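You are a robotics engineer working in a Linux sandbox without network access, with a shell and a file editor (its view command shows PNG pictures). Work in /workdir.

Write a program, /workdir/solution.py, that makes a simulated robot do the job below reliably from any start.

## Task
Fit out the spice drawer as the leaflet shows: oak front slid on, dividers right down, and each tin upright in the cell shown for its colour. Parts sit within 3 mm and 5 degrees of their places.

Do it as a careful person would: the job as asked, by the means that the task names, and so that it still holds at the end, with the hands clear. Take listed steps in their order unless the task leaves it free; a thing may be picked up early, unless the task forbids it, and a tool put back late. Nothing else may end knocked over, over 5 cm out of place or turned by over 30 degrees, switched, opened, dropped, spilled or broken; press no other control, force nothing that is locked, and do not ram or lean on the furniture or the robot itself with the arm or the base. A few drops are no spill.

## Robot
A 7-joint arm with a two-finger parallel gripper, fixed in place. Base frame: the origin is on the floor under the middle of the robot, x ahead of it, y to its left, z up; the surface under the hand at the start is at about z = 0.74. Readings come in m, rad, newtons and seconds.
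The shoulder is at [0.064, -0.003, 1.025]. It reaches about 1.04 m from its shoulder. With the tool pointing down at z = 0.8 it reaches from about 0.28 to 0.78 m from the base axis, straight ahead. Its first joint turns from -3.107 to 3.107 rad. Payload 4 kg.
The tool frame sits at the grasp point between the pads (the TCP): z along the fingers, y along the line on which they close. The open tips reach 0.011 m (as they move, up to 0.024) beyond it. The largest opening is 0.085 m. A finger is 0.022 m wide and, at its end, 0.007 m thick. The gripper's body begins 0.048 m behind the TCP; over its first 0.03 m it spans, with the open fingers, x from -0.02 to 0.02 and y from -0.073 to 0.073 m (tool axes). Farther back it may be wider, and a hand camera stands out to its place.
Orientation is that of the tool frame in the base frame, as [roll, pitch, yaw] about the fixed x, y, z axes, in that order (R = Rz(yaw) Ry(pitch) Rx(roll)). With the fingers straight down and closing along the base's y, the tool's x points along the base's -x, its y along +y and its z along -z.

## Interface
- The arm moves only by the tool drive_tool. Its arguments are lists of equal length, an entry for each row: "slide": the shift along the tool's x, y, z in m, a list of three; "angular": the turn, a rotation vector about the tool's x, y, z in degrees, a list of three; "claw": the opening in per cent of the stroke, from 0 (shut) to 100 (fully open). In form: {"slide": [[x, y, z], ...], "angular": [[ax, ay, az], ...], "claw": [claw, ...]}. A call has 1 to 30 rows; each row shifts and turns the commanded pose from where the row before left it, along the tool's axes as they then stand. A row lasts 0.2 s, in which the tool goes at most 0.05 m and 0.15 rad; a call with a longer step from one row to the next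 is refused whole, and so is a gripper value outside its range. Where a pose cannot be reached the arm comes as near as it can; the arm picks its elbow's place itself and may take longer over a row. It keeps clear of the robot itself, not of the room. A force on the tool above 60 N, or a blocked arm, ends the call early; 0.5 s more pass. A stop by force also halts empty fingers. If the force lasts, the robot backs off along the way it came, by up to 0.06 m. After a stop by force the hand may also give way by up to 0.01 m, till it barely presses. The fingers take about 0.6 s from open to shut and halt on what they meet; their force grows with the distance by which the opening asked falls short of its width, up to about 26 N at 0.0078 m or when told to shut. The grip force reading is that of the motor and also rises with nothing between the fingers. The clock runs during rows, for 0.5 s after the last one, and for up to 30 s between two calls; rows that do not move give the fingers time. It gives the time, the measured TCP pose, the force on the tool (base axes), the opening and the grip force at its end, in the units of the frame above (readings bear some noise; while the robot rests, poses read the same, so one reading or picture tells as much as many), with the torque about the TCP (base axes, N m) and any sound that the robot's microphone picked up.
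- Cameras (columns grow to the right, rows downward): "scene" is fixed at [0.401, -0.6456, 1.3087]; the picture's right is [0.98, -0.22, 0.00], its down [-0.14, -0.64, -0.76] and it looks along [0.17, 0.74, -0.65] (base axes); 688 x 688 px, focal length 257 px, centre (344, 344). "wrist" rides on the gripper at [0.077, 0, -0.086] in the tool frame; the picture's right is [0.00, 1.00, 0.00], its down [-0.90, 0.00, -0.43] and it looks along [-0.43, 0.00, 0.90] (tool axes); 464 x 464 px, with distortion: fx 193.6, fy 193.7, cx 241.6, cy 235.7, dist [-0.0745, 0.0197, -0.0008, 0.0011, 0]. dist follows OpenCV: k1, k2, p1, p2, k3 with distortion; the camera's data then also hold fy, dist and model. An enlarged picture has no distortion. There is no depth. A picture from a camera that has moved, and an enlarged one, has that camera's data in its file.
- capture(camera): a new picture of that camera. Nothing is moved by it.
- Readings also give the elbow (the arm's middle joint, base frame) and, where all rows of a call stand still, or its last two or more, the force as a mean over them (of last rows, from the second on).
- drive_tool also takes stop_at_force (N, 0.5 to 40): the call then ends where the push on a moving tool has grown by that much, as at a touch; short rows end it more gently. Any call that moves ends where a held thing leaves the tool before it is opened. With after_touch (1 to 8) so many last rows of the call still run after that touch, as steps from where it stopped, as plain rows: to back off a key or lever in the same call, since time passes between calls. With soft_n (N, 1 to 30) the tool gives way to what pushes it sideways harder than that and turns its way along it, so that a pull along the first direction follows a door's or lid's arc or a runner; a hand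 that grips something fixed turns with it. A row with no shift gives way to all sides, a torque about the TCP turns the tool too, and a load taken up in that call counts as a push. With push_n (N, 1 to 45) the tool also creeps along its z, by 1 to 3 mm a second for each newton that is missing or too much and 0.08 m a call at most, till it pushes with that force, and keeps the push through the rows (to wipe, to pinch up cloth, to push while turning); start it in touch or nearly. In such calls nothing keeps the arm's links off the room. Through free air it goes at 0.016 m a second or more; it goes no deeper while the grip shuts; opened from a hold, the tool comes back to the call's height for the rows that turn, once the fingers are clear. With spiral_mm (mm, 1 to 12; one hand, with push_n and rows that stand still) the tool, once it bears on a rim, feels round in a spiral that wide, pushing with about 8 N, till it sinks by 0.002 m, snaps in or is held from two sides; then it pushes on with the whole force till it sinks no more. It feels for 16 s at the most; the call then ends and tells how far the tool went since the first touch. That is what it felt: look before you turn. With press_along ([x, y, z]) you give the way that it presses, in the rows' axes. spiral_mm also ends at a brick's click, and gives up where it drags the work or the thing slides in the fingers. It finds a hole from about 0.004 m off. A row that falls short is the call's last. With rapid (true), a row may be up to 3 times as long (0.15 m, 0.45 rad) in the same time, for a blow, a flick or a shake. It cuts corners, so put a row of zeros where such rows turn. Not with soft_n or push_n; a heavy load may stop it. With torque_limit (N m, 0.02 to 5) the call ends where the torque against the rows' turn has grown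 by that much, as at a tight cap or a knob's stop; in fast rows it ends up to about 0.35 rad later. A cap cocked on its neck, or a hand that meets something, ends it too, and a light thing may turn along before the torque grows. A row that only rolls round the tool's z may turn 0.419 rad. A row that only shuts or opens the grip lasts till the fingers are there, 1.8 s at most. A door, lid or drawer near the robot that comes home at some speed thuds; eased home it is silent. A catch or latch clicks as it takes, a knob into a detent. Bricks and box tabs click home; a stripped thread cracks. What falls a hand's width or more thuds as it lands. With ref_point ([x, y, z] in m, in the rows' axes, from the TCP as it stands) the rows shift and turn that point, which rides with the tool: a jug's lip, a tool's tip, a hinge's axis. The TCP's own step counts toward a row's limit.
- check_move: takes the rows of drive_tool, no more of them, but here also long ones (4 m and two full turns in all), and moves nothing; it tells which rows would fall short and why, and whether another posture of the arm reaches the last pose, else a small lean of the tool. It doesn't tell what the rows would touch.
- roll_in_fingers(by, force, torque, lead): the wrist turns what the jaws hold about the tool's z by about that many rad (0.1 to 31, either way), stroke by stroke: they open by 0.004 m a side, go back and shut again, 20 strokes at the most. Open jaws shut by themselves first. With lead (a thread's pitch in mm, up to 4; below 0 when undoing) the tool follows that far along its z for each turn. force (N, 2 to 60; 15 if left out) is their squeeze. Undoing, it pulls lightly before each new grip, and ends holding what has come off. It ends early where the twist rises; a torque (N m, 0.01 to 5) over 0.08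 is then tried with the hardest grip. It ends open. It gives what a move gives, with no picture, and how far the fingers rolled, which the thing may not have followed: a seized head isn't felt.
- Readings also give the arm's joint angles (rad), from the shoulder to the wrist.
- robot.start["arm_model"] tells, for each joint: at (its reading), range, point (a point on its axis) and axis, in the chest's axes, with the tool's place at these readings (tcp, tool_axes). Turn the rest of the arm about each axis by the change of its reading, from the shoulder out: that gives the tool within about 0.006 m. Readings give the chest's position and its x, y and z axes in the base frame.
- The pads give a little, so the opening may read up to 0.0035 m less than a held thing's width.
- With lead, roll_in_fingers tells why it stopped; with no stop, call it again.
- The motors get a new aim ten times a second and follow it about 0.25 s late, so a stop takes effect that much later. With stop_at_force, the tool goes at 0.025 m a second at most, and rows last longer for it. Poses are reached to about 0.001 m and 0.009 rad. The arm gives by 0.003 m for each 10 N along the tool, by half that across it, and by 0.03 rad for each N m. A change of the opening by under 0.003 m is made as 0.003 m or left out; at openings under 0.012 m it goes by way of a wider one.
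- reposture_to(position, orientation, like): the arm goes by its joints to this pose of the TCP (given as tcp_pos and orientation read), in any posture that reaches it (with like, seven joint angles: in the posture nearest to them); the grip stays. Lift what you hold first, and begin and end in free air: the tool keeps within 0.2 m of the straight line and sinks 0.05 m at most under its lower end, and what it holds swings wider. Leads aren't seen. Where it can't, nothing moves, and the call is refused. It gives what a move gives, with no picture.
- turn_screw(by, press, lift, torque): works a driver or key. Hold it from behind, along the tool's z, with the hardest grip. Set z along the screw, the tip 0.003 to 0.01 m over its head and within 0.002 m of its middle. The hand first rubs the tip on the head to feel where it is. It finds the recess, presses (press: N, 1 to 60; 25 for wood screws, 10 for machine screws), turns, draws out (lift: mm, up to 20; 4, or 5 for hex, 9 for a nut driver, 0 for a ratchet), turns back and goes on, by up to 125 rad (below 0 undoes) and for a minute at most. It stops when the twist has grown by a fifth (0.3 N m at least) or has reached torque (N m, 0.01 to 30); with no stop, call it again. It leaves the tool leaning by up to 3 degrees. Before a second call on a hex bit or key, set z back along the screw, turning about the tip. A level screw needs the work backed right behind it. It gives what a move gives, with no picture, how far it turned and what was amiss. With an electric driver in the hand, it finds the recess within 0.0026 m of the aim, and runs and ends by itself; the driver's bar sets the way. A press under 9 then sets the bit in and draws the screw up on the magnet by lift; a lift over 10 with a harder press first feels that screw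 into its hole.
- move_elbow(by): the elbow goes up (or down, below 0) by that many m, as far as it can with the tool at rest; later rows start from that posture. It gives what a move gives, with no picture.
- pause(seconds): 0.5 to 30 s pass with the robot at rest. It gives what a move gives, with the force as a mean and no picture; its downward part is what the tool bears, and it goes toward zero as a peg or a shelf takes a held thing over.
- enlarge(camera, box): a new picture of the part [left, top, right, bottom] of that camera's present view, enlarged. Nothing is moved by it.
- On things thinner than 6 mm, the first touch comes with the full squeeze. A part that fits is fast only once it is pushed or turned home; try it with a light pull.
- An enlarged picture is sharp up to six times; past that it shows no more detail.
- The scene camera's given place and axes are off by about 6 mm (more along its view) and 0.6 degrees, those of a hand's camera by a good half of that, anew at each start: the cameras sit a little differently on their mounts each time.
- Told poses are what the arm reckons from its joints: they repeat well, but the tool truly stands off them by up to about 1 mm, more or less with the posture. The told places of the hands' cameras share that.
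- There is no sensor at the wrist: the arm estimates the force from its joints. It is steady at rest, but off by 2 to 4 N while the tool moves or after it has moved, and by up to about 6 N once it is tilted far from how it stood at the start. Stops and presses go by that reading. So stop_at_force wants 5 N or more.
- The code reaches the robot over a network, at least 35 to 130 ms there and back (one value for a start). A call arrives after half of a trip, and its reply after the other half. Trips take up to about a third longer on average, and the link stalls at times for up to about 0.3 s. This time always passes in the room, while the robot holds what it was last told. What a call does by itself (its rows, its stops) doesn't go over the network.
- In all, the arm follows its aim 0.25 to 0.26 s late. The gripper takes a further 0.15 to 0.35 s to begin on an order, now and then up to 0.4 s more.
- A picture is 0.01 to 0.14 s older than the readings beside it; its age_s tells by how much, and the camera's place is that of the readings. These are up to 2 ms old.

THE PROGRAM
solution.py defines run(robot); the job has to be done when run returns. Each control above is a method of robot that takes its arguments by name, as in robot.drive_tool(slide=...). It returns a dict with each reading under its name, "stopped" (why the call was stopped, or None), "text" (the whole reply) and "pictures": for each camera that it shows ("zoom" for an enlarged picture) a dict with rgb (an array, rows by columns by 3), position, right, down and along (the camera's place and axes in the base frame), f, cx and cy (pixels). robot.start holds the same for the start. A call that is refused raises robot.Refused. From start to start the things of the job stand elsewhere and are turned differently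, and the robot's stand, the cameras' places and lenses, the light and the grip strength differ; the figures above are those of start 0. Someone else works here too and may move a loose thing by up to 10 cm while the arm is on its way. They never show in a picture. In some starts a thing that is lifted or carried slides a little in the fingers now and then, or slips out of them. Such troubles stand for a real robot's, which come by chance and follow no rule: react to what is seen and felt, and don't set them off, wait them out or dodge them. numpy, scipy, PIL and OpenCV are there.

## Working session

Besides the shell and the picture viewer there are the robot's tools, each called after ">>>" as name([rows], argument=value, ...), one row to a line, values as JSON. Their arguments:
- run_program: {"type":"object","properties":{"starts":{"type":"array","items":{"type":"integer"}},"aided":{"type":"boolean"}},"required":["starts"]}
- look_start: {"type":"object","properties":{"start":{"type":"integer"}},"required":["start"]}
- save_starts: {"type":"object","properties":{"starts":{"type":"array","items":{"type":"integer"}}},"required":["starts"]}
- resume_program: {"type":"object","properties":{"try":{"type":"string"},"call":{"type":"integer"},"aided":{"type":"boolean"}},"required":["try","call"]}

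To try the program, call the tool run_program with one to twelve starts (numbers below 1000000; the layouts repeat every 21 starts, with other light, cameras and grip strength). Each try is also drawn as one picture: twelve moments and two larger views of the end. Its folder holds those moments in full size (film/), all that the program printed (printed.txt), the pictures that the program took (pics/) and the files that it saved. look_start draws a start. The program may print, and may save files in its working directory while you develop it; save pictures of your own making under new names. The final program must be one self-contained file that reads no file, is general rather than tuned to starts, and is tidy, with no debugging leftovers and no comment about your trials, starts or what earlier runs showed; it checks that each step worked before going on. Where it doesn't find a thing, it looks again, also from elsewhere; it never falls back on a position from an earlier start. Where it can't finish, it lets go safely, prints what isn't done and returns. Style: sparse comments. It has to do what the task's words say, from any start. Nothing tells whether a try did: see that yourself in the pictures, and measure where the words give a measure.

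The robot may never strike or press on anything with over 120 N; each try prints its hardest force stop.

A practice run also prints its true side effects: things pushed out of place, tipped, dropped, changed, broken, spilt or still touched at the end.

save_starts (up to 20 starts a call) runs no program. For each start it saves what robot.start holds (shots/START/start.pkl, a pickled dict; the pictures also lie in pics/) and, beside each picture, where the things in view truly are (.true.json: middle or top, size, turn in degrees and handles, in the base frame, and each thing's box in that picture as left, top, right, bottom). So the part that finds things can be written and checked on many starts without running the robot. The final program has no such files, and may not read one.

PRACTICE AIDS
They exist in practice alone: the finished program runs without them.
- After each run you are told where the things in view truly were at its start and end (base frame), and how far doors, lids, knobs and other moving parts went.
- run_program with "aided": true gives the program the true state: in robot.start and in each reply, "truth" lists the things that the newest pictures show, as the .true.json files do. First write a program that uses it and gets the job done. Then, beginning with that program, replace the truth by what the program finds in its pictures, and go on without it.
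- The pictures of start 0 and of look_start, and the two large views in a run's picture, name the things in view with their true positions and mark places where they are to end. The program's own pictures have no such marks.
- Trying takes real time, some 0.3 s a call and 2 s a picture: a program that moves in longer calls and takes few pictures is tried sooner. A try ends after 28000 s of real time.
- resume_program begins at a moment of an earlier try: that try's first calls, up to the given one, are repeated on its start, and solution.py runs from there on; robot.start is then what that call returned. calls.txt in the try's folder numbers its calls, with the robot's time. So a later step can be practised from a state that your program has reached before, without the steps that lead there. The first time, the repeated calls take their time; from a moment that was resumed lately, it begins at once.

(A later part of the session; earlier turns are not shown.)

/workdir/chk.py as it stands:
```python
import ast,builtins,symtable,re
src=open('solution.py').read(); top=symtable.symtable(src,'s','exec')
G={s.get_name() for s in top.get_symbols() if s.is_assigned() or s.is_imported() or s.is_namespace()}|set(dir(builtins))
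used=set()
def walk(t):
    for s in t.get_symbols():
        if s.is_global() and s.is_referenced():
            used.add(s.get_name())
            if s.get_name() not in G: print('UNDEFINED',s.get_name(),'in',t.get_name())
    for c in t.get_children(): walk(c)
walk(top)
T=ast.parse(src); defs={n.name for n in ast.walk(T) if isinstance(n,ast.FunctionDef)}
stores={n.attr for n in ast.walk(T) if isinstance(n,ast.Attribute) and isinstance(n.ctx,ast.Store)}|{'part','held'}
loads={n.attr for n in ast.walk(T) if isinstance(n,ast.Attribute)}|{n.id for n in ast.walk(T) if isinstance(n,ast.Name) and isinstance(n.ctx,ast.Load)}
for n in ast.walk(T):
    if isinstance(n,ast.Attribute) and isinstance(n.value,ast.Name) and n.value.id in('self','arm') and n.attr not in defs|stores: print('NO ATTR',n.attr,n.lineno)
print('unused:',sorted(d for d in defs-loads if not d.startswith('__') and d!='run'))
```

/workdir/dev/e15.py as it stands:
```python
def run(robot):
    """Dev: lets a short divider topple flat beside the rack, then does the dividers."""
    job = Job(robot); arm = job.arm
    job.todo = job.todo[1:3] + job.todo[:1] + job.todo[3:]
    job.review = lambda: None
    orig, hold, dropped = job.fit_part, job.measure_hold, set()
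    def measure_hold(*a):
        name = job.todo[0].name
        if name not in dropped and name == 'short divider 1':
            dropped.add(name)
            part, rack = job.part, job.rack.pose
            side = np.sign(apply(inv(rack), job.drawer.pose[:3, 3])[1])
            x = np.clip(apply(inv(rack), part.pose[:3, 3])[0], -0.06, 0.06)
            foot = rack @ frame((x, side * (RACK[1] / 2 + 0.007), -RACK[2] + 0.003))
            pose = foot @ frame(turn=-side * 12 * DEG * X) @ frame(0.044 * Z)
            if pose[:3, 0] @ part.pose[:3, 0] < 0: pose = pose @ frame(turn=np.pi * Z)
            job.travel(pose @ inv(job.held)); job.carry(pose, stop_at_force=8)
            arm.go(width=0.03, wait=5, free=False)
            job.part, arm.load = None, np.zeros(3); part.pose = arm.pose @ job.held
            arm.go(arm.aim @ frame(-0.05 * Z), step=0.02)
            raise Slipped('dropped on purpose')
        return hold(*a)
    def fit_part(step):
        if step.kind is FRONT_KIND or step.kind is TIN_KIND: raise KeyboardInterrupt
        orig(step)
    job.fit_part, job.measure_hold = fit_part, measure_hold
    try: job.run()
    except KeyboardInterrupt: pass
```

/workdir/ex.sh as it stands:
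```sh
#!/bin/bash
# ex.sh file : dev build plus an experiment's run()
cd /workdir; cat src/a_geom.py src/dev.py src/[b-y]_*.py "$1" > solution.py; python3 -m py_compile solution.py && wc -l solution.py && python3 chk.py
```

```bash
cd /workdir && tail -c +29001 src/f_job.py; cat src/dev.py
```

```text
step, parts)
        else:
            part = min(parts, key=lambda part: self.plan_grasp(part).cost, default=None)
        if not part:
            raise Missing(f'the {step.name} is not to be found')
        self.make_room(step, part)
        self.locate(part)
        self.pick(part)
        try:
            self.measure_hold()
            self.insert(step)
        except Slipped:
            if gap(part.pose, self.seat(step).pose) > 0.01:
                raise
            self.loose.remove(part)
            self.arm.go(self.high(self.arm.aim))
        self.settle(step)

    def let_go(self):
        """Puts down what the hand holds, a board where it came from, and lifts the hand clear."""
        arm = self.arm
        try:
            if self.part:
                self.set_down(self.plan_aside() if self.part.kind is TIN_KIND else self.part.pose)
        except Trouble:
            self.part, arm.load = None, np.zeros(3)
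        if not arm.claw:
            arm.go(width=min(arm.width + 0.014, 0.085), wait=5, free=False)
        arm.go(self.high(arm.aim), step=0.02, wait=1)

    def run(self):
        known, setbacks = False, Counter()
        while True:
            # Tins don't depend on each other, so one that fails for good is left out.
            steps = [step for step in self.todo if setbacks[step.name] < 6 or step.kind is not TIN_KIND]
            if not steps or setbacks[steps[0].name] >= 6:
                break
            step = steps[0]
            try:
                if not known:
                    self.take_stock()
                    known = True
                self.fit_part(step)
                self.todo.remove(step)
                self.done.append(step)
                if not self.todo:
                    self.review()
            except Exception as trouble:
                if not isinstance(trouble, Trouble): import traceback; print(traceback.format_exc())  # DEV
                print(f'{step.name}: {trouble}')
                log('TROUBLE', round(self.arm.t, 1), trouble)  # DEV
                setbacks[step.name] += 3 if isinstance(trouble, Missing) else 1
                known = False
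                self.let_go()
        if self.drawer:
            self.arm.go(*self.way_to(self.view_from(self.drawer.pose[:3, 3] + 0.35 * Z, 0.0)))
        print('Not done: ' + ', '.join(step.name for step in self.todo) if self.todo else 'The drawer is fitted out.')


def run(robot):
    Job(robot).run()


import pickle, sys  # DEV
np.set_printoptions(precision=4, suppress=True, linewidth=220)  # DEV
_REC = {'n': 0, 'tag': ''}  # DEV
def log(*a):  # DEV
    import os  # DEV
    with open('log.txt', 'a') as f: print(*[np.round(x, 4 if np.abs(x).max() < 1.3 and np.abs(x).max() > 0.5 and len(x) == 3 and x[2] > 0.7 else 3) if isinstance(x, np.ndarray) and x.size else x for x in a], file=f)  # DEV
def tag(t):  # DEV
    _REC['tag'] = t; log('==', t)  # DEV
def record(reply, eye):  # DEV
    pic = reply['pictures']['zoom']; _REC.setdefault('truths', []).append(reply.get('truth') or [])  # DEV
    _REC['n'] += 1  # DEV
    d = {k: v for k, v in pic.items() if k != 'rgb'}  # DEV
    d.update(held=_REC.get('held'), truth=reply.get('truth'), t=reply.get('t'), n=_REC['n'], tag=_REC['tag'], width=eye.arm.width, mount=eye.mount, offset=eye.offset.copy(), tool=eye.arm.pose.copy())  # DEV
    with open('shots.pkl', 'ab') as f: pickle.dump(d, f)  # DEV
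    log('   shot', _REC['n'], _REC['tag'])  # DEV
def near_truth(reply, pose):  # DEV
    T = [t for t in reply.get('truth') or [] if 'box' not in t['name'] and np.linalg.norm(np.array(t['centre']) - pose[:3, 3]) < 0.055]  # DEV
    if not T: return ''  # DEV
    t = min(T, key=lambda t: np.linalg.norm(np.array(t['centre']) - apply(pose, [0.01, 0, 0.02])))  # DEV
    return '<%s %s h%d t%s>' % (t['name'][:5], np.round(apply(inv(pose), t['centre']) * 1e3, 1), round((t['foot_top_z'][1] - t['foot_top_z'][0]) * 1e3), t['tilt'])  # DEV
```

```bash
cd /workdir && cat src/c_cam.py src/d_fit.py; cat res.py; cat v2.py; ls runs | tail -5
```

```text
def camera_pose(picture):
    axes = np.array([picture['right'], picture['down'], picture['along']]).T
    return frame(picture['position'], Rotation.from_matrix(axes).as_matrix())


class Shot:
    """An enlarged wrist picture, with the hand and what it holds masked out."""

    def __init__(self, picture, eye, width):
        self.eye, self.told = eye, camera_pose(picture)
        self.rgb = np.asarray(picture['rgb'], np.float32)
        self.size = np.array(self.rgb.shape[1::-1])
        self.f, self.centre = picture['f'], np.array([picture['cx'], picture['cy']]) - 0.5
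        self.smooth = cv2.GaussianBlur(self.rgb, (0, 0), 0.7)
        self.tone = np.log(self.smooth + 60) * 160
        self.tool = self.told @ inv(eye.mount)
        self.free = np.ones(self.rgb.shape[:2], np.uint8)
        for part in hand_parts(width)[:-2]:
            self.hide(apply(self.tool, part))

    @property
    def pose(self):
        return self.told @ self.eye.offset

    def pixels(self, points):
        q = apply(inv(self.pose), points)
        return q[..., :2] / np.maximum(q[..., 2:], 0.004) * self.f + self.centre

    def hide(self, points):
        hull = cv2.convexHull(np.clip(self.pixels(points), -2e4, 2e4).astype(np.int32))
        cv2.fillConvexPoly(self.free, hull, 0)
        cv2.polylines(self.free, [hull], True, 0, int(self.f / 35) + 2)

    def shows(self, uv):
        inside = ((uv > 3) & (uv < self.size - 4)).all(-1)
        u, v = np.moveaxis(np.clip(uv, 0, self.size - 1).astype(int), -1, 0)
        return inside & (self.free[v, u] > 0)

    def sample(self, image, uv):
        uv = uv.astype(np.float32)
        return cv2.remap(image, uv[..., 0], uv[..., 1], cv2.INTER_LINEAR, borderMode=cv2.BORDER_REPLICATE)


class Eye:
    """The wrist camera; offset is where it truly sits relative to its told place."""

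    def __init__(self, robot, arm):
        self.robot, self.arm = robot, arm
        self.lens = robot.start['pictures']['wrist']
        self.mount = inv(arm.pose) @ camera_pose(self.lens)
        self.offset = np.eye(4)

    def look(self, points=None):
        """A picture enlarged to the part of the view that holds these points."""
        lens, size = self.lens, self.lens['rgb'].shape[0]
        low, high = np.zeros(2), np.full(2, size)
        if points is not None:
            q = apply(inv(self.arm.pose @ self.mount), points)
            xy = q[:, :2] / np.maximum(q[:, 2:], 0.02)
            r2 = np.minimum((xy ** 2).sum(1, keepdims=True), 2.5)
            uv = xy * (1 + lens['dist'][0] * r2 + lens['dist'][1] * r2 ** 2) * lens['f'] + [lens['cx'], lens['cy']]
            low, high = np.clip(uv.min(0) - 8, 0, size), np.clip(uv.max(0) + 8, 0, size)
        side = int(max((high - low).max(), size / 5))
        left, top = np.clip((low + high - side) / 2, 0, size - side).astype(int).tolist()
        reply = self.robot.enlarge(camera='wrist', box=[left, top, left + side, top + side])
        record(reply, self)  # DEV
        return Shot(reply['pictures']['zoom'], self, self.arm.width)


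class Shape:
    """Points along a part's edges, each with its direction and the normals of the faces that show it."""

    def __init__(self, size, lines, spacing):
        rows = []
        for a, b, *faces in lines:
            a, b = np.array(a, float), np.array(b, float)
            count = max(2, int(np.linalg.norm(b - a) / spacing))
            for s in (np.arange(count) + 0.75) / (count + 0.5):
                rows.append([a + s * (b - a), unit(b - a), faces[0], faces[-1]])
        rows = np.array(rows)
        self.size, self.points, self.along, self.faces = size, rows[:, 0], rows[:, 1], rows[:, 2:]

    def corners(self, margin=0.0):
        return box_corners(self.size * [-0.5, -0.5, -1] - margin, self.size * [0.5, 0.5, 0] + margin)

    def hull(self):
        return self.corners()

    def outline(self):
        top = (np.abs(self.points[:, 2]) < 1e-6) & (np.abs(self.along[:, 2]) < 1e-6)
        return self.points[top], self.along[top]

    def seen(self, viewer):
        return (np.einsum('ij,ikj->ik', unit(viewer - self.points), self.faces) > 0.08).any(1)

    def edges(self, viewer):
        seen = self.seen(viewer)
        return self.points[seen], self.along[seen]


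class OpenBox(Shape):
    def seen(self, viewer):
        rays = viewer - self.points
        at_rim = self.points[:, :2] - rays[:, :2] * self.points[:, 2:] / rays[:, 2:]
        room = self.size[:2] / 2 - WALL + 1e-4
        inside = (np.abs(self.points[:, :2]) < room).all(1)
        return super().seen(viewer) & (~inside | (np.abs(at_rim) < room).all(1))


class Cylinder(Shape):
    """A tin with rounded rims, of which so much shows below its top."""

    def __init__(self, showing, rounding=0.0006):
        angles = np.arange(40) * 2 * np.pi / 40
        self.out = np.stack([np.cos(angles), np.sin(angles), 0 * angles], 1)
        self.size, self.showing = TIN, showing
        self.points, self.along = self.out * TIN[0] / 2, np.cross(Z, self.out)
        self.rims = [self.out * (TIN[0] / 2 - rounding) - depth * Z for depth in (rounding, TIN[2] - rounding)]

    def hull(self):
        return np.vstack([self.points, self.points - TIN[2] * Z])

    def edges(self, viewer):
        radius, distance = TIN[0] / 2, np.linalg.norm(viewer[:2])
        facing = self.out @ viewer > radius
        top = facing | (viewer[2] > 0)
        foot = (facing | (viewer[2] < -TIN[2])) & (self.showing >= TIN[2])
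        points, along = [self.rims[0][top], self.rims[1][foot]], [self.along[top], self.along[foot]]
        if distance > 1.5 * radius:
            depths = np.arange(0.004, self.showing - 0.003, 0.005)
            for angle in np.arctan2(viewer[1], viewer[0]) + np.array([1, -1]) * np.arccos(radius / distance):
                points.append(radius * np.array([np.cos(angle), np.sin(angle), 0]) - np.outer(depths, Z))
                along.append(np.tile(Z, (len(depths), 1)))
        return np.vstack(points), np.vstack(along)


def mirrored(lines, axes):
    for axis in axes:
        lines = lines + [[np.array(v, float) * (1 - 2 * axis) for v in line] for line in lines]
    return lines


def drawer_shape():
    """Its x points to the end with the dovetail rails."""
    (a, b), h, g, deep = DRAWER[:2] / 2, DRAWER[2], 0.0034, 0.004
    c, d = a - WALL, b - WALL
    lines = [[(0, b, 0), (a, b, 0), Z], [(a, 0, 0), (a, b, 0), Z], [(c, g, 0), (c, d, 0), Z],
             [(c, g, 0), (c + deep, g, 0), Z], [(c, g, -0.001), (c, g, -0.045), -X],
             [(a, b, 0), (a, b, -h), X, Y], [(0, d, 0), (GROOVES[2] - g, d, 0), Z]]
    for x in GROOVES[2:]:
        lines += [[(x + g, d, 0), (min(x + PITCH - g, c), d, 0), Z], [(x - g, d + deep, 0), (x + g, d + deep, 0), Z]]
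        for side in (x - g, x + g):
            lines += [[(side, d, 0), (side, d + deep, 0), Z], [(side, d, -0.001), (side, d, -0.045), -Y]]
    return OpenBox(DRAWER, mirrored(lines, (X, Y)), 0.004)


def rails_shape():
    x, lines = DRAWER[0] / 2 + 0.007, []
    for y in (0.0322, 0.0478):
        lines.append([(x, y, -0.007), (x, y, -DRAWER[2]), X])
    lines += [[(x, 0.033, -DRAWER[2]), (x, 0.047, -DRAWER[2]), X], [(x - 0.001, 0.034, -0.004), (x - 0.001, 0.046, -0.004), Z]]
    return Shape(DRAWER, mirrored(lines, (Y,)), 0.003)


def rack_shape():
    a, b = RACK[:2] / 2
    return Shape(RACK, mirrored([[(0, b, 0), (a, b, 0), Z], [(a, 0, 0), (a, b, 0), Z]], (X, Y)), 0.004)


def front_marks():
    """The dovetail grooves are in the front's +y face, the finger pull in the other."""
    b, h, (pull, _, deep) = FRONT[1] / 2, FRONT[2], PULL
    lines = [[(0.034, b, -0.036), (0.046, b, -0.036), Y]] + [[(x, b, -0.036), (x, b, -h), Y] for x in (0.034, 0.046)]
    return mirrored(lines + [[(pull / 2, -b, 0), (pull / 2, -b, -deep), -Y], [(0, -b, -deep), (pull / 2, -b, -deep), -Y]], (X,))


def front_shape():
    (a, b), h, pull, back = FRONT[:2] / 2, FRONT[2], PULL[0] / 2, PULL[1] - FRONT[1] / 2
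    lines = [[(0, b, 0), (a, b, 0), Z, Y], [(a, b, 0), (a, -b, 0), Z, X], [(pull, -b, 0), (a, -b, 0), Z, -Y],
             [(pull, -b, 0), (pull, back, 0), Z], [(0, back, 0), (pull, back, 0), Z, -Y],
             [(a, b, 0), (a, b, -h), X, Y], [(a, -b, 0), (a, -b, -h), X, -Y],
             [(0, b, -h), (a, b, -h), Y, -Z], [(0, -b, -h), (a, -b, -h), -Y, -Z], [(a, b, -h), (a, -b, -h), X, -Z]]
    return Shape(FRONT, mirrored(lines, (X,)) + front_marks(), 0.003)


def divider_marks(slots):
    """The long divider's slots are open at the top, a short one's single slot at the bottom."""
    b, h, g = LONG[1] / 2, LONG[2], 0.0034
    lines = [[(x + s * g, b, -0.004 if x else 0.004 - h), (x + s * g, b, -h / 2), Y] for x in slots for s in (-1, 1) if x + s * g > 0]
    return mirrored(lines, (X, Y))


def divider_shape(size, slots, showing):
    """A divider of which so much shows below its top."""
    (a, b), h, mouth = size[:2] / 2, size[2], 0.005
    ends = [0] + [x + s * mouth for x in slots for s in (-1, 1) if x] + [a]
    lines = [[(x0, b, 0), (x1, b, 0), Z, Y] for x0, x1 in zip(ends[::2], ends[1::2])]
    lines += [[(x, 0, 0), (x, b, 0), Z] for x in ends[1:]]
    if showing:
        lines += [[(a, b, 0), (a, b, -showing), X, Y]]
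    if showing >= h:
        lines += [[(0, b, -h), (a, b, -h), Y, -Z], [(a, 0, -h), (a, b, -h), X, -Z]]
    return Shape(size, mirrored(lines, (X, Y)) + divider_marks([x for x in slots if showing >= (h / 2 if x else h)]), 0.003)


def edge_field(image):
    """Per pixel, a bounded edge strength with twice the direction of the edge's normal as its phase."""
    gx, gy = cv2.Sobel(image, -1, 1, 0, scale=1 / 8), cv2.Sobel(image, -1, 0, 1, scale=1 / 8)
    tensor = np.dstack([(gx * gx - gy * gy).sum(2), 2 * (gx * gy).sum(2)])
    power = np.linalg.norm(tensor, axis=2, keepdims=True)
    return tensor / (power + 1e-6) * power / (power + 6 * np.sqrt(power) + 12)


def plane_field(shots, area, height, cell):
    """The shots' mean edge field on a level plane, with the plane's points."""
    xs, ys = np.arange(area[0], area[1], cell), np.arange(area[2], area[3], cell)
    grid = np.dstack([*np.meshgrid(xs, ys), np.full((len(ys), len(xs)), height)])
    total, weights = 0, 0
    for shot in shots:
        uv = shot.pixels(grid)
        rays = shot.pose[:3, 3] - grid
        shows = cv2.erode(shot.shows(uv).astype(np.uint8), np.ones((3, 3), np.uint8))
        weight = (shows * unit(rays)[..., 2] ** 3).astype(np.float32)[..., None]
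        blur = cell * shot.f / rays[0, 0, 2] / 2.5
        tone = cv2.GaussianBlur(shot.tone, (0, 0), blur) if blur > 0.6 else shot.tone
        total, weights = total + edge_field(shot.sample(tone, uv)) * weight, weights + weight
    return cv2.GaussianBlur(total / (weights + 0.25), (0, 0), 0.6), grid


def balance(along):
    """Weights for edge points that keep the long edges from outvoting the short ones."""
    group = np.abs(along).argmax(1)
    weights = np.bincount(group)[group] ** -0.6
    return weights / weights.sum()


def search(shots, shape, area, height, yaws, count, cell=0.002, apart=0.02):
    """The level poses at which the shape's top outline matches best."""
    points, along = shape.outline()
    half = int(np.linalg.norm(points[:, :2], axis=1).max() / cell) + 2
    pad = half * cell
    field, grid = plane_field(shots, np.add(area, [-pad, pad, -pad, pad]), height, cell)
    spectrum = fft2(field[..., 0] + 1j * field[..., 1], [next_fast_len(n) for n in grid.shape[:2]])
    grid = grid[half:-half, half:-half]
    best, best_yaw = np.full(grid.shape[:2], -1, np.float32), np.zeros(grid.shape[:2])
    for yaw in yaws:
        cols, rows = (apply(frame(turn=yaw * Z), points)[:, :2] / cell + half).T
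        phase = -np.exp(2j * (np.arctan2(along[:, 1], along[:, 0]) + yaw)) * balance(along)
        kernel = np.zeros(spectrum.shape, np.complex64)
        for dr, dc in itertools.product((0, 1), repeat=2):
            share = np.abs(1 - dr - rows % 1) * np.abs(1 - dc - cols % 1)
            np.add.at(kernel, (rows.astype(int) + dr, cols.astype(int) + dc), phase * share)
        score = ifft2(spectrum * fft2(kernel).conj()).real[:len(best), :best.shape[1]]
        best_yaw[score > best] = yaw
        best = np.maximum(best, score).astype(np.float32)
    poses = []
    for _ in range(count):
        row, col = np.unravel_index(best.argmax(), best.shape)
        if best[row, col] <= 0:
            break
        poses.append(frame(grid[row, col], best_yaw[row, col] * Z))
        cv2.circle(best, (int(col), int(row)), int(apart / cell), -1, -1)
    return poses


def sift(shots, shape, turns, shifts, count, blur=0.0025):
    """Tries each of the poses in turns at each of the shifts; gives the best shift of the best few."""
    scores = np.zeros((len(turns), len(shifts)))
    for shot in shots:
        middle = turns[0][:3, 3] + shifts.mean(0)
        if not shot.shows(shot.pixels(middle + box_corners((-0.04, -0.04, 0), (0.04, 0.04, 0)))).any():
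            continue
        field = edge_field(shot.tone) * shot.free[..., None]
        field = cv2.GaussianBlur(field, (0, 0), blur * shot.f / np.linalg.norm(middle - shot.pose[:3, 3]))
        moves = (shifts @ shot.pose[:3, :3]).astype(np.float32).T[:, :, None]
        for score, pose in zip(scores, turns):
            seen = inv(shot.pose) @ pose
            points, along = shape.edges(inv(seen)[:3, 3])
            chosen = np.searchsorted(np.cumsum(balance(along)), np.arange(0.5, 48) / 48)
            q, along = apply(seen, points[chosen]), along[chosen] @ seen[:3, :3].T
            way = along[:, :2] - q[:, :2] / q[:, 2:] * along[:, 2:]
            phase = -(way @ [1, 1j]) ** 2 / ((way ** 2).sum(1) + 0.1) / len(q)
            x, y, z = moves + q.T.astype(np.float32)[:, None]
            zoom = np.float32(shot.f) / np.maximum(z, 0.004)
            values = cv2.remap(field, x * zoom + np.float32(shot.centre[0]), y * zoom + np.float32(shot.centre[1]), cv2.INTER_LINEAR)
            score += values.reshape(len(shifts), -1) @ np.c_[phase.real, phase.imag].ravel().astype(np.float32)
    return [frame(shifts[scores[k].argmax()]) @ turns[k] for k in np.argsort(-scores.max(1))[:count]]


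def project_edges(shot, shape, pose):
    """The edge points that the shot shows: place and direction on the part; pixel, normal and pixels per metre."""
    points, along = shape.edges(apply(inv(pose), shot.pose[:3, 3]))
    uv = shot.pixels(apply(pose, points))
    step = shot.pixels(apply(pose, points + 1e-4 * along)) - uv
    scale = shot.f / np.maximum(apply(inv(shot.pose) @ pose, points)[:, 2], 0.004)
    keep = shot.shows(uv) & (np.linalg.norm(step, axis=1) > 0.2e-4 * scale)
    return points[keep], along[keep], uv[keep], unit(step[keep])[:, ::-1] * [1, -1], scale[keep]


def without(shot, things):
    """A copy of the shot with the edges of these things masked out."""
    masked = copy.copy(shot)
    masked.free = shot.free.copy()
    for thing in things:
        _, _, uv, _, scale = project_edges(shot, thing.shape, thing.pose)
        for centre, radius in zip(np.round(uv).astype(int).tolist(), np.ceil(0.002 * scale).astype(int).tolist()):
            cv2.circle(masked.free, centre, radius, 0, -1)
    return masked


def nearest_edges(shot, uv, normals, reach):
    """For each point, how far along its normal the picture's edge lies, and how much to trust that."""
    steps = np.arange(-np.ceil(reach) - 1.5, np.ceil(reach) + 1.6, 0.5)
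    line = uv[:, None] + steps[:, None] * normals[:, None]
    sideways = normals[:, None, ::-1] * [1, -1]
    strips = np.array([shot.sample(shot.smooth, line + k * sideways) for k in (-2, 0, 2)])
    profile = strips.mean(0)
    slope = np.linalg.norm(profile[:, 2:] - profile[:, :-2], axis=2)
    across = np.linalg.norm(strips[2] - strips[0], axis=2)[:, 2:-2] / 4
    left, middle, right = slope[:, :-2], slope[:, 1:-1], slope[:, 2:]
    strength = np.clip(middle - 2 * across - 1.5, 0, None) * (middle >= left) * (middle >= right)
    trust = strength / (strength + 4)
    k = (np.sqrt(strength) * np.exp(-(steps[2:-2] / reach) ** 2)).argmax(1)
    left, middle, right, trust = (a[np.arange(len(uv)), k] for a in (left, middle, right, trust))
    return steps[2:-2][k] + np.clip(0.25 * (left - right) / np.minimum(left - 2 * middle + right, -1e-6), -0.5, 0.5), trust


def fit(shots, shape, pose, slack, reaches=(0.004, 0.002, 0.001, 0.001), calibrate=None):
    """Pulls the pose onto the pictures' edges; slack is its leeway along and about its own axes.

    Given the pose as each shot alone shows it (calibrate), the camera's offset is solved for too.
    """
    eye, start = shots[0].eye, pose
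    alone, calibrate = calibrate, calibrate is not None
    prior = np.r_[slack, np.array([0.003] * 3 + [0.006] * 3) if calibrate else np.zeros(6)].clip(1e-7) ** -2
    for reach in reaches:
        found = []
        for shot, guess in zip(shots, alone or [pose] * len(shots)):
            points, _, uv, normals, scale = project_edges(shot, shape, guess)
            if len(points) >= 6:
                pixels = np.clip(reach * np.median(scale), 1.5, 30)
                shift, trust = nearest_edges(shot, uv, normals, pixels)
                found.append((shot, points, uv + shift[:, None] * normals, normals, trust, max(pixels / 3, 0.5)))
        widths, alone = (30, 10, 4, 2, 1) if alone else (1, 1, 1), None
        for width in widths:
            hessian = np.diag(prior)
            moved = inv(start) @ pose
            gradient = prior * np.r_[moved[:3, 3], rotvec(moved), eye.offset[:3, 3], rotvec(eye.offset)] * np.repeat([1, calibrate], 6)
            for shot, points, targets, normals, trust, spread in found:
                seen = inv(shot.pose) @ pose
                q = apply(seen, points)
                miss = ((shot.pixels(apply(pose, points)) - targets) * normals).sum(1)
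                pull = np.c_[normals, -(normals * q[:, :2]).sum(1) / q[:, 2]] * shot.f / q[:, 2:]
                own = pull @ seen[:3, :3]
                jacobian = np.c_[own, np.cross(points, own), -pull, -np.cross(q, pull)]
                weight = trust / (1 + (miss / spread / width) ** 2) ** 2 / (3 * spread) ** 2
                hessian += jacobian.T @ (jacobian * weight[:, None])
                gradient += jacobian.T @ (weight * miss)
            change = -np.linalg.solve(hessian, gradient)
            pose = pose @ frame(change[:3], change[3:6])
            if calibrate:
                eye.offset = eye.offset @ frame(change[6:9], change[9:])
    return pose


def as_each_shows(shots, shape, pose):
    """The pose shifted a little to suit each shot, since views from far apart never quite agree."""
    return [fit([shot], shape, pose, (0.002, 0.002, 0.002, 0, 0, 0), (0.002, 0.001)) for shot in shots]


def support(shots, shape, poses):
    """How well the pictures bear out the shape's edges at one pose, or one for each, from 0 to 1."""
    total, count = np.zeros(3), np.zeros(3)
    for shot, pose in zip(shots, np.broadcast_to(poses, (len(shots), 4, 4))):
        points, along, uv, normals, scale = project_edges(shot, shape, pose)
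        if len(points) >= 6:
            near = max(0.8, 0.0005 * np.median(scale))
            shift, trust = nearest_edges(shot, uv, normals, 2 * near)
            group = np.abs(along).argmax(1)
            total += np.bincount(group, trust * np.exp(-0.5 * (shift / near) ** 2), 3)
            count += np.bincount(group, minlength=3)
    say = np.sqrt(count)
    return float(np.exp(say @ np.log(total / (count + 3) + 0.03) / say.sum())) if count.any() else 0.0


def best_fit(shots, shape, poses, slack, **options):
    """The best supported of these poses once fitted, and its support."""
    fits = [fit(shots, shape, pose, slack, **options) for pose in poses]
    return max(((pose, support(shots, shape, pose)) for pose in fits), key=lambda f: f[1], default=(None, 0.0))


"""short report of a run's logs"""
import sys,re,glob
for run in sys.argv[1:]:
    L=open(run+'/log.txt').read().split('\n')
    g=lambda k:[l for l in L if l.startswith(k)]
    num=lambda l:[float(x) for x in re.findall(r'-?\d+\.\d*(?:e-?\d+)?',l)]
    t=[l for l in L if l.startswith('   go')][-1].split()[1]
    print(run[5:],'t',t,'| press',' '.join(l.split()[-1] for l in g('press')),'| retry',[l[6:] for l in g('RETRY')])
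    print('   off',' '.join('%.1f'%((num(l)[-3]**2+num(l)[-2]**2)**.5) for l in g('inspect')),'| min sup pre %.2f hold %.2f dr %.2f insp %.2f'%tuple(min([num(l)[-1] for l in g(k)] or [9]) for k in('pre ','hold','drawer now','inspect')),'margin',min([num(l)[-1] for l in g('choose')] or [0]),'closer',len(g('closer')))
    for l in g('TROUBLE')+g('noticed'): print('   ',l[:150])
from off import *
run=sys.argv[1]; ns=list(map(int,sys.argv[2].split(',')))
S,_=load(run,True,ns=ns)
mont([overlay(s,[],mask=False) for s in S],int(sys.argv[3]),sys.argv[4] if len(sys.argv)>4 else 'm.png',sz=420)
038_start94
038_start95
038_start96
039_start107
039_start92
```

```bash
cd /workdir && ./ex.sh dev/e15.py
```

```text
1711 solution.py
unused: []
```

>>> run_program(starts=[107,63,64,68])

```text
start 107: the program ran to its end; ended at 401 s after 182 calls; force stops 0; side effects: none; picture: runs/040_start107/film.png
truly, at the start (base frame, m): oak drawer front middle [0.775, -0.306, 0.786], turned 9.0 degrees; long divider middle [0.788, -0.021, 0.767], turned -90.0 degrees; short divider middle [0.712, -0.097, 0.767], turned -90.0 degrees; short divider middle [0.712, 0.055, 0.767], turned -90.0 degrees; short divider middle [0.75, -0.097, 0.767], turned -90.0 degrees; short divider middle [0.75, 0.055, 0.767], turned -90.0 degrees; cinnamon tin middle [0.649, 0.264, 0.782], turned 63.0 degrees; paprika tin middle [0.508, 0.16, 0.782], turned -129.0 degrees; turmeric tin middle [0.479, -0.436, 0.782], turned -60.0 degrees; thyme tin middle [0.728, 0.168, 0.782], turned -81.0 degrees; cloves tin middle [0.419, 0.277, 0.782], turned -52.0 degrees; ginger tin middle [0.664, -0.307, 0.782], turned -153.0 degrees; poppy seeds tin middle [0.745, 0.242, 0.782],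 turned -81.0 degrees; mace tin middle [0.609, 0.178, 0.782], turned -102.0 degrees; nutmeg tin middle [0.539, -0.304, 0.782], turned -74.0 degrees; juniper tin middle [0.45, -0.283, 0.782], turned -80.0 degrees
truly, at the end (base frame, m): oak drawer front middle [0.775, -0.306, 0.786], turned 9.0 degrees; long divider middle [0.569, -0.057, 0.769], turned -90.0 degrees; short divider middle [0.709, -0.097, 0.767], turned -89.0 degrees; short divider middle [0.666, 0.039, 0.743], turned -90.0 degrees; short divider middle [0.747, -0.097, 0.767], turned -89.0 degrees; short divider middle [0.569, 0.033, 0.769], turned -180.0 degrees; cinnamon tin middle [0.649, 0.264, 0.782], turned 63.0 degrees; paprika tin middle [0.508, 0.16, 0.782], turned -129.0 degrees; turmeric tin middle [0.479, -0.436, 0.782], turned -60.0 degrees; thyme tin middle [0.728, 0.168, 0.782], turned -81.0 degrees; cloves tin middle [0.419, 0.277, 0.782], turned -52.0 degrees; ginger tin middle [0.664, -0.307, 0.782], turned -153.0 degrees; poppy seeds tin middle [0.745, 0.242, 0.782], turned -81.0 degrees; mace tin middle [0.609, 0.178, 0.782], turned -102.0 degrees; nutmeg tin middle [0.539, -0.304, 0.782], turned -74.0 degrees; juniper tin middle [0.45, -0.283, 0.782], turned -80.0 degrees
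short divider 1: the short divider slipped out of the fingers
short divider 1: dropped on purpose

start 63: the program ran to its end; ended at 329 s after 141 calls; force stops 0; side effects: none; picture: runs/040_start63/film.png
truly, at the start (base frame, m): oak drawer front middle [0.751, -0.314, 0.786], turned 14.0 degrees; long divider middle [0.785, -0.006, 0.767], turned -85.0 degrees; short divider middle [0.715, -0.088, 0.767], turned -85.0 degrees; short divider middle [0.703, 0.063, 0.767], turned -85.0 degrees; short divider middle [0.753, -0.085, 0.767], turned -85.0 degrees; short divider middle [0.741, 0.066, 0.767], turned -85.0 degrees; cinnamon tin middle [0.505, 0.166, 0.782], turned -154.0 degrees; paprika tin middle [0.388, 0.165, 0.782], turned 8.0 degrees; turmeric tin middle [0.42, -0.275, 0.782], turned -114.0 degrees; thyme tin middle [0.71, 0.175, 0.782], turned -78.0 degrees; cloves tin middle [0.566, 0.255, 0.782], turned 50.0 degrees; ginger tin middle [0.635, -0.302, 0.782], turned 130.0 degrees; poppy seeds tin middle [0.746, 0.271, 0.782], turned -94.0 degrees; mace tin middle [0.594, 0.148, 0.782], turned -100.0 degrees; nutmeg tin middle [0.597, -0.395, 0.782], turned -82.0 degrees; juniper tin middle [0.528, -0.283, 0.782], turned -68.0 degrees
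truly, at the end (base frame, m): oak drawer front middle [0.751, -0.314, 0.786], turned 14.0 degrees; long divider middle [0.566, -0.06, 0.769], turned 90.0 degrees; short divider middle [0.666, -0.076, 0.743], turned -86.0 degrees; short divider middle [0.703, 0.063, 0.767], turned -85.0 degrees; short divider middle [0.566, 0.03, 0.769], turned 180.0 degrees; short divider middle [0.741, 0.066, 0.767], turned -85.0 degrees; cinnamon tin middle [0.505, 0.166, 0.782], turned -154.0 degrees; paprika tin middle [0.388, 0.165, 0.782], turned 8.0 degrees; turmeric tin middle [0.42, -0.275, 0.782], turned -114.0 degrees; thyme tin middle [0.71, 0.175, 0.782], turned -78.0 degrees; cloves tin middle [0.566, 0.255, 0.782], turned 50.0 degrees; ginger tin middle [0.635, -0.302, 0.782], turned 130.0 degrees; poppy seeds tin middle [0.746, 0.271, 0.782], turned -94.0 degrees; mace tin middle [0.594, 0.148, 0.782], turned -100.0 degrees; nutmeg tin middle [0.597, -0.395, 0.782], turned -82.0 degrees; juniper tin middle [0.528, -0.283, 0.782], turned -68.0 degrees
short divider 1: dropped on purpose

start 64: the program ran to its end; ended at 257 s after 110 calls; force stops 0; side effects: none; picture: runs/040_start64/film.png
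truly, at the start (base frame, m): oak drawer front middle [0.721, -0.293, 0.786], turned -35.0 degrees; long divider middle [0.786, 0.022, 0.767], turned -95.0 degrees; short divider middle [0.703, -0.046, 0.767], turned -95.0 degrees; short divider middle [0.718, 0.105, 0.767], turned -95.0 degrees; short divider middle [0.741, -0.05, 0.767], turned -95.0 degrees; short divider middle [0.755, 0.102, 0.767], turned -95.0 degrees; cinnamon tin middle [0.639, 0.317, 0.782], turned -157.0 degrees; paprika tin middle [0.412, 0.111, 0.782], turned 94.0 degrees; turmeric tin middle [0.403, -0.364, 0.782], turned -152.0 degrees; thyme tin middle [0.698, 0.233, 0.782], turned -60.0 degrees; cloves tin middle [0.517, 0.221, 0.782], turned -60.0 degrees; ginger tin middle [0.703, -0.161, 0.782], turned -151.0 degrees; poppy seeds tin middle [0.768, 0.318, 0.782], turned -139.0 degrees; mace tin middle [0.613, 0.213, 0.782], turned -81.0 degrees; nutmeg tin middle [0.551, -0.28, 0.782], turned -40.0 degrees; juniper tin middle [0.44, -0.218, 0.782], turned -62.0 degrees
truly, at the end (base frame, m): oak drawer front middle [0.721, -0.293, 0.786], turned -35.0 degrees; long divider middle [0.57, -0.008, 0.769], turned 90.0 degrees; short divider middle [0.664, -0.025, 0.743], turned -90.0 degrees; short divider middle [0.57, 0.082, 0.769], turned 180.0 degrees; short divider middle [0.742, -0.05, 0.767], turned -95.0 degrees; short divider middle [0.756, 0.102, 0.767], turned -95.0 degrees; cinnamon tin middle [0.639, 0.317, 0.782], turned -157.0 degrees; paprika tin middle [0.412, 0.111, 0.782], turned 94.0 degrees; turmeric tin middle [0.403, -0.364, 0.782], turned -152.0 degrees; thyme tin middle [0.698, 0.233, 0.782], turned -60.0 degrees; cloves tin middle [0.517, 0.221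, 0.782], turned -60.0 degrees; ginger tin middle [0.694, -0.234, 0.782], turned -149.0 degrees; poppy seeds tin middle [0.768, 0.318, 0.782], turned -139.0 degrees; mace tin middle [0.613, 0.213, 0.782], turned -81.0 degrees; nutmeg tin middle [0.551, -0.28, 0.782], turned -40.0 degrees; juniper tin middle [0.44, -0.218, 0.782], turned -62.0 degrees
short divider 1: dropped on purpose

start 68: the program ran to its end; ended at 274 s after 117 calls; force stops 0; side effects: none; picture: runs/040_start68/film.png
truly, at the start (base frame, m): oak drawer front middle [0.757, -0.377, 0.786], turned -4.0 degrees; long divider middle [0.774, -0.068, 0.767], turned -79.0 degrees; short divider middle [0.715, -0.157, 0.767], turned -79.0 degrees; short divider middle [0.685, -0.008, 0.767], turned -79.0 degrees; short divider middle [0.752, -0.15, 0.767], turned -79.0 degrees; short divider middle [0.722, -0.001, 0.767], turned -79.0 degrees; cinnamon tin middle [0.634, 0.244, 0.782], turned -95.0 degrees; paprika tin middle [0.395, 0.049, 0.782], turned -102.0 degrees; turmeric tin middle [0.491, -0.484, 0.782], turned -70.0 degrees; thyme tin middle [0.743, 0.135, 0.782], turned -82.0 degrees; cloves tin middle [0.564, 0.212, 0.782], turned -87.0 degrees; ginger tin middle [0.687, -0.316, 0.782], turned -126.0 degrees; poppy seeds tin middle [0.713, 0.226, 0.782], turned -77.0 degrees; mace tin middle [0.632, 0.127, 0.782], turned -87.0 degrees; nutmeg tin middle [0.694, -0.397, 0.782], turned -82.0 degrees; juniper tin middle [0.491, -0.405, 0.782], turned -87.0 degrees
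truly, at the end (base frame, m): oak drawer front middle [0.757, -0.377, 0.786], turned -4.0 degrees; long divider middle [0.568, -0.11, 0.769], turned 90.0 degrees; short divider middle [0.715, -0.157, 0.767], turned -79.0 degrees; short divider middle [0.685, -0.008, 0.767], turned -79.0 degrees; short divider middle [0.667, -0.153, 0.743], turned -83.0 degrees; short divider middle [0.568, -0.02, 0.769], turned 180.0 degrees; cinnamon tin middle [0.634, 0.244, 0.782], turned -95.0 degrees; paprika tin middle [0.395, 0.049, 0.782], turned -102.0 degrees; turmeric tin middle [0.491, -0.484, 0.782], turned -70.0 degrees; thyme tin middle [0.743, 0.135, 0.782], turned -82.0 degrees; cloves tin middle [0.564, 0.212, 0.782], turned -87.0 degrees; ginger tin middle [0.687, -0.316, 0.782], turned -126.0 degrees; poppy seeds tin middle [0.713, 0.226, 0.782], turned -77.0 degrees; mace tin middle [0.632, 0.127, 0.782], turned -87.0 degrees; nutmeg tin middle [0.694, -0.397, 0.782], turned -82.0 degrees; juniper tin middle [0.491, -0.405, 0.782], turned -87.0 degrees
short divider 1: dropped on purpose
```

```bash
cd /workdir && sed -i 's/job.todo = job.todo\[1:3\] + job.todo\[:1\] + job.todo\[3:\]/job.todo = job.todo[1:6] + job.todo[:1] + job.todo[6:]/' dev/e15.py && ./ex.sh dev/e15.py
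```

```text
1711 solution.py
unused: []
```

>>> run_program(starts=[107,63,64,68])

```text
start 107: the program ran to its end; ended at 797 s after 317 calls; force stops 0; side effects: none; picture: runs/041_start107/film.png
truly, at the start (base frame, m): oak drawer front middle [0.775, -0.306, 0.786], turned 9.0 degrees; long divider middle [0.788, -0.021, 0.767], turned -90.0 degrees; short divider middle [0.712, -0.097, 0.767], turned -90.0 degrees; short divider middle [0.712, 0.055, 0.767], turned -90.0 degrees; short divider middle [0.75, -0.097, 0.767], turned -90.0 degrees; short divider middle [0.75, 0.055, 0.767], turned -90.0 degrees; cinnamon tin middle [0.649, 0.264, 0.782], turned 63.0 degrees; paprika tin middle [0.508, 0.16, 0.782], turned -129.0 degrees; turmeric tin middle [0.479, -0.436, 0.782], turned -60.0 degrees; thyme tin middle [0.728, 0.168, 0.782], turned -81.0 degrees; cloves tin middle [0.419, 0.277, 0.782], turned -52.0 degrees; ginger tin middle [0.664, -0.307, 0.782], turned -153.0 degrees; poppy seeds tin middle [0.745, 0.242, 0.782], turned -81.0 degrees; mace tin middle [0.609, 0.178, 0.782], turned -102.0 degrees; nutmeg tin middle [0.539, -0.304, 0.782], turned -74.0 degrees; juniper tin middle [0.45, -0.283, 0.782], turned -80.0 degrees
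truly, at the end (base frame, m): oak drawer front middle [0.775, -0.306, 0.786], turned 9.0 degrees; long divider middle [0.567, -0.056, 0.769], turned 90.0 degrees; short divider middle [0.567, -0.026, 0.769], turned -180.0 degrees; short divider middle [0.567, -0.146, 0.769], turned -180.0 degrees; short divider middle [0.567, -0.086, 0.769], turned -180.0 degrees; short divider middle [0.566, 0.035, 0.769], turned -180.0 degrees; cinnamon tin middle [0.608, -0.391, 0.782], turned 9.0 degrees; paprika tin middle [0.508, 0.16, 0.782], turned -129.0 degrees; turmeric tin middle [0.479, -0.436, 0.782], turned -60.0 degrees; thyme tin middle [0.576, -0.496, 0.782], turned -156.0 degrees; cloves tin middle [0.419, 0.277, 0.782], turned -52.0 degrees; ginger tin middle [0.664, -0.307, 0.782], turned -153.0 degrees; mace tin middle [0.609, 0.178, 0.782], turned -102.0 degrees; nutmeg tin middle [0.539, -0.304, 0.782], turned -74.0 degrees; juniper tin middle [0.45, -0.283, 0.782], turned -80.0 degrees; spice drawer box middle [0.567, -0.059, 0.769], turned -90.0 degrees
short divider 1: dropped on purpose

start 63: the program ran to its end; ended at 1419 s after 469 calls; force stops 0; side effects: none; picture: runs/041_start63/film.png
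truly, at the start (base frame, m): oak drawer front middle [0.751, -0.314, 0.786], turned 14.0 degrees; long divider middle [0.785, -0.006, 0.767], turned -85.0 degrees; short divider middle [0.715, -0.088, 0.767], turned -85.0 degrees; short divider middle [0.703, 0.063, 0.767], turned -85.0 degrees; short divider middle [0.753, -0.085, 0.767], turned -85.0 degrees; short divider middle [0.741, 0.066, 0.767], turned -85.0 degrees; cinnamon tin middle [0.505, 0.166, 0.782], turned -154.0 degrees; paprika tin middle [0.388, 0.165, 0.782], turned 8.0 degrees; turmeric tin middle [0.42, -0.275, 0.782], turned -114.0 degrees; thyme tin middle [0.71, 0.175, 0.782], turned -78.0 degrees; cloves tin middle [0.566, 0.255, 0.782], turned 50.0 degrees; ginger tin middle [0.635, -0.302, 0.782], turned 130.0 degrees; poppy seeds tin middle [0.746, 0.271, 0.782], turned -94.0 degrees; mace tin middle [0.594, 0.148, 0.782], turned -100.0 degrees; nutmeg tin middle [0.597, -0.395, 0.782], turned -82.0 degrees; juniper tin middle [0.528, -0.283, 0.782], turned -68.0 degrees
truly, at the end (base frame, m): oak drawer front middle [0.751, -0.314, 0.786], turned 14.0 degrees; long divider middle [0.564, -0.061, 0.769], turned 90.0 degrees; short divider middle [0.667, -0.075, 0.743], turned -86.0 degrees; short divider middle [0.564, 0.029, 0.769], turned 180.0 degrees; short divider middle [0.563, -0.091, 0.769], turned 179.0 degrees; short divider middle [0.564, -0.031, 0.769], turned 180.0 degrees; cinnamon tin middle [0.505, 0.166, 0.782], turned -154.0 degrees; paprika tin middle [0.388, 0.165, 0.782], turned 8.0 degrees; turmeric tin middle [0.42, -0.275, 0.782], turned -114.0 degrees; thyme tin middle [0.71, 0.175, 0.782], turned -78.0 degrees; cloves tin middle [0.566, 0.255,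 0.782], turned 50.0 degrees; ginger tin middle [0.635, -0.302, 0.782], turned 130.0 degrees; poppy seeds tin middle [0.746, 0.271, 0.782], turned -94.0 degrees; mace tin middle [0.594, 0.148, 0.782], turned -100.0 degrees; nutmeg tin middle [0.597, -0.395, 0.782], turned -82.0 degrees; juniper tin middle [0.528, -0.283, 0.782], turned -68.0 degrees
short divider 1: dropped on purpose
short divider 1: the short divider slipped out of the fingers
short divider 4: something is in the way of the short divider
short divider 4: something is in the way of the short divider
short divider 4: something is in the way of the short divider
short divider 4: something is in the way of the short divider
short divider 4: something is in the way of the short divider
short divider 4: something is in the way of the short divider
Not done: short divider 4, oak front, cinnamon tin, paprika tin, turmeric tin, thyme tin, cloves tin, ginger tin, poppy seed tin, mace tin, nutmeg tin, juniper tin

start 64: the program ran to its end; ended at 965 s after 302 calls; force stops 0; side effects: none; picture: runs/041_start64/film.png
truly, at the start (base frame, m): oak drawer front middle [0.721, -0.293, 0.786], turned -35.0 degrees; long divider middle [0.786, 0.022, 0.767], turned -95.0 degrees; short divider middle [0.703, -0.046, 0.767], turned -95.0 degrees; short divider middle [0.718, 0.105, 0.767], turned -95.0 degrees; short divider middle [0.741, -0.05, 0.767], turned -95.0 degrees; short divider middle [0.755, 0.102, 0.767], turned -95.0 degrees; cinnamon tin middle [0.639, 0.317, 0.782], turned -157.0 degrees; paprika tin middle [0.412, 0.111, 0.782], turned 94.0 degrees; turmeric tin middle [0.403, -0.364, 0.782], turned -152.0 degrees; thyme tin middle [0.698, 0.233, 0.782], turned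 -60.0 degrees; cloves tin middle [0.517, 0.221, 0.782], turned -60.0 degrees; ginger tin middle [0.703, -0.161, 0.782], turned -151.0 degrees; poppy seeds tin middle [0.768, 0.318, 0.782], turned -139.0 degrees; mace tin middle [0.613, 0.213, 0.782], turned -81.0 degrees; nutmeg tin middle [0.551, -0.28, 0.782], turned -40.0 degrees; juniper tin middle [0.44, -0.218, 0.782], turned -62.0 degrees
truly, at the end (base frame, m): oak drawer front middle [0.721, -0.293, 0.786], turned -35.0 degrees; long divider middle [0.571, -0.008, 0.769], turned 90.0 degrees; short divider middle [0.663, -0.024, 0.743], turned -90.0 degrees; short divider middle [0.572, 0.082, 0.769], turned -180.0 degrees; short divider middle [0.572, -0.037, 0.769], turned 180.0 degrees; short divider middle [0.571, 0.022, 0.769], turned -180.0 degrees; cinnamon tin middle [0.639, 0.317, 0.782], turned -157.0 degrees; paprika tin middle [0.412, 0.111, 0.782], turned 94.0 degrees; turmeric tin middle [0.403, -0.364, 0.782], turned -152.0 degrees; thyme tin middle [0.698, 0.233, 0.782], turned -60.0 degrees; cloves tin middle [0.517, 0.221, 0.782], turned -60.0 degrees; ginger tin middle [0.703, -0.161, 0.782], turned -151.0 degrees; poppy seeds tin middle [0.768, 0.318, 0.782], turned -139.0 degrees; mace tin middle [0.613, 0.213, 0.782], turned -81.0 degrees; nutmeg tin middle [0.551, -0.28, 0.782], turned -40.0 degrees; juniper tin middle [0.44, -0.218, 0.782], turned -62.0 degrees
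short divider 1: dropped on purpose
short divider 4: something is in the way of the short divider
short divider 4: something is in the way of the short divider
short divider 4: something is in the way of the short divider
short divider 4: something is in the way of the short divider
short divider 4: something is in the way of the short divider
short divider 4: something is in the way of the short divider
Not done: short divider 4, oak front, cinnamon tin, paprika tin, turmeric tin, thyme tin, cloves tin, ginger tin, poppy seed tin, mace tin, nutmeg tin, juniper tin

start 68: the program ran to its end; ended at 965 s after 328 calls; force stops 0; side effects: none; picture: runs/041_start68/film.png
truly, at the start (base frame, m): oak drawer front middle [0.757, -0.377, 0.786], turned -4.0 degrees; long divider middle [0.774, -0.068, 0.767], turned -79.0 degrees; short divider middle [0.715, -0.157, 0.767], turned -79.0 degrees; short divider middle [0.685, -0.008, 0.767], turned -79.0 degrees; short divider middle [0.752, -0.15, 0.767], turned -79.0 degrees; short divider middle [0.722, -0.001, 0.767], turned -79.0 degrees; cinnamon tin middle [0.634, 0.244, 0.782], turned -95.0 degrees; paprika tin middle [0.395, 0.049, 0.782], turned -102.0 degrees; turmeric tin middle [0.491, -0.484, 0.782], turned -70.0 degrees; thyme tin middle [0.743, 0.135, 0.782], turned -82.0 degrees; cloves tin middle [0.564, 0.212, 0.782], turned -87.0 degrees; ginger tin middle [0.687, -0.316, 0.782], turned -126.0 degrees; poppy seeds tin middle [0.713, 0.226, 0.782], turned -77.0 degrees; mace tin middle [0.632, 0.127, 0.782], turned -87.0 degrees; nutmeg tin middle [0.694, -0.397, 0.782], turned -82.0 degrees; juniper tin middle [0.491, -0.405, 0.782], turned -87.0 degrees
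truly, at the end (base frame, m): oak drawer front middle [0.757, -0.377, 0.786], turned -4.0 degrees; long divider middle [0.565, -0.11, 0.769], turned 89.0 degrees; short divider middle [0.565, -0.139, 0.769], turned 180.0 degrees; short divider middle [0.565, -0.08, 0.769], turned 179.0 degrees; short divider middle [0.669, -0.152, 0.743], turned -86.0 degrees; short divider middle [0.565, -0.02, 0.769], turned 179.0 degrees; cinnamon tin middle [0.634, 0.244, 0.782], turned -95.0 degrees; paprika tin middle [0.395, 0.049, 0.782], turned -102.0 degrees; turmeric tin middle [0.491, -0.484, 0.782], turned -70.0 degrees; thyme tin middle [0.743, 0.135, 0.782], turned -82.0 degrees; cloves tin middle [0.564, 0.212, 0.782], turned -87.0 degrees; ginger tin middle [0.687, -0.316, 0.782], turned -126.0 degrees; poppy seeds tin middle [0.713, 0.226, 0.782], turned -77.0 degrees; mace tin middle [0.632, 0.127, 0.782], turned -87.0 degrees; nutmeg tin middle [0.694, -0.397, 0.782], turned -82.0 degrees; juniper tin middle [0.491, -0.405, 0.782], turned -87.0 degrees
short divider 1: dropped on purpose
short divider 4: something is in the way of the short divider
short divider 4: something is in the way of the short divider
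short divider 4: something is in the way of the short divider
short divider 4: something is in the way of the short divider
short divider 4: something is in the way of the short divider
short divider 4: something is in the way of the short divider
Not done: short divider 4, oak front, cinnamon tin, paprika tin, turmeric tin, thyme tin, cloves tin, ginger tin, poppy seed tin, mace tin, nutmeg tin, juniper tin
```

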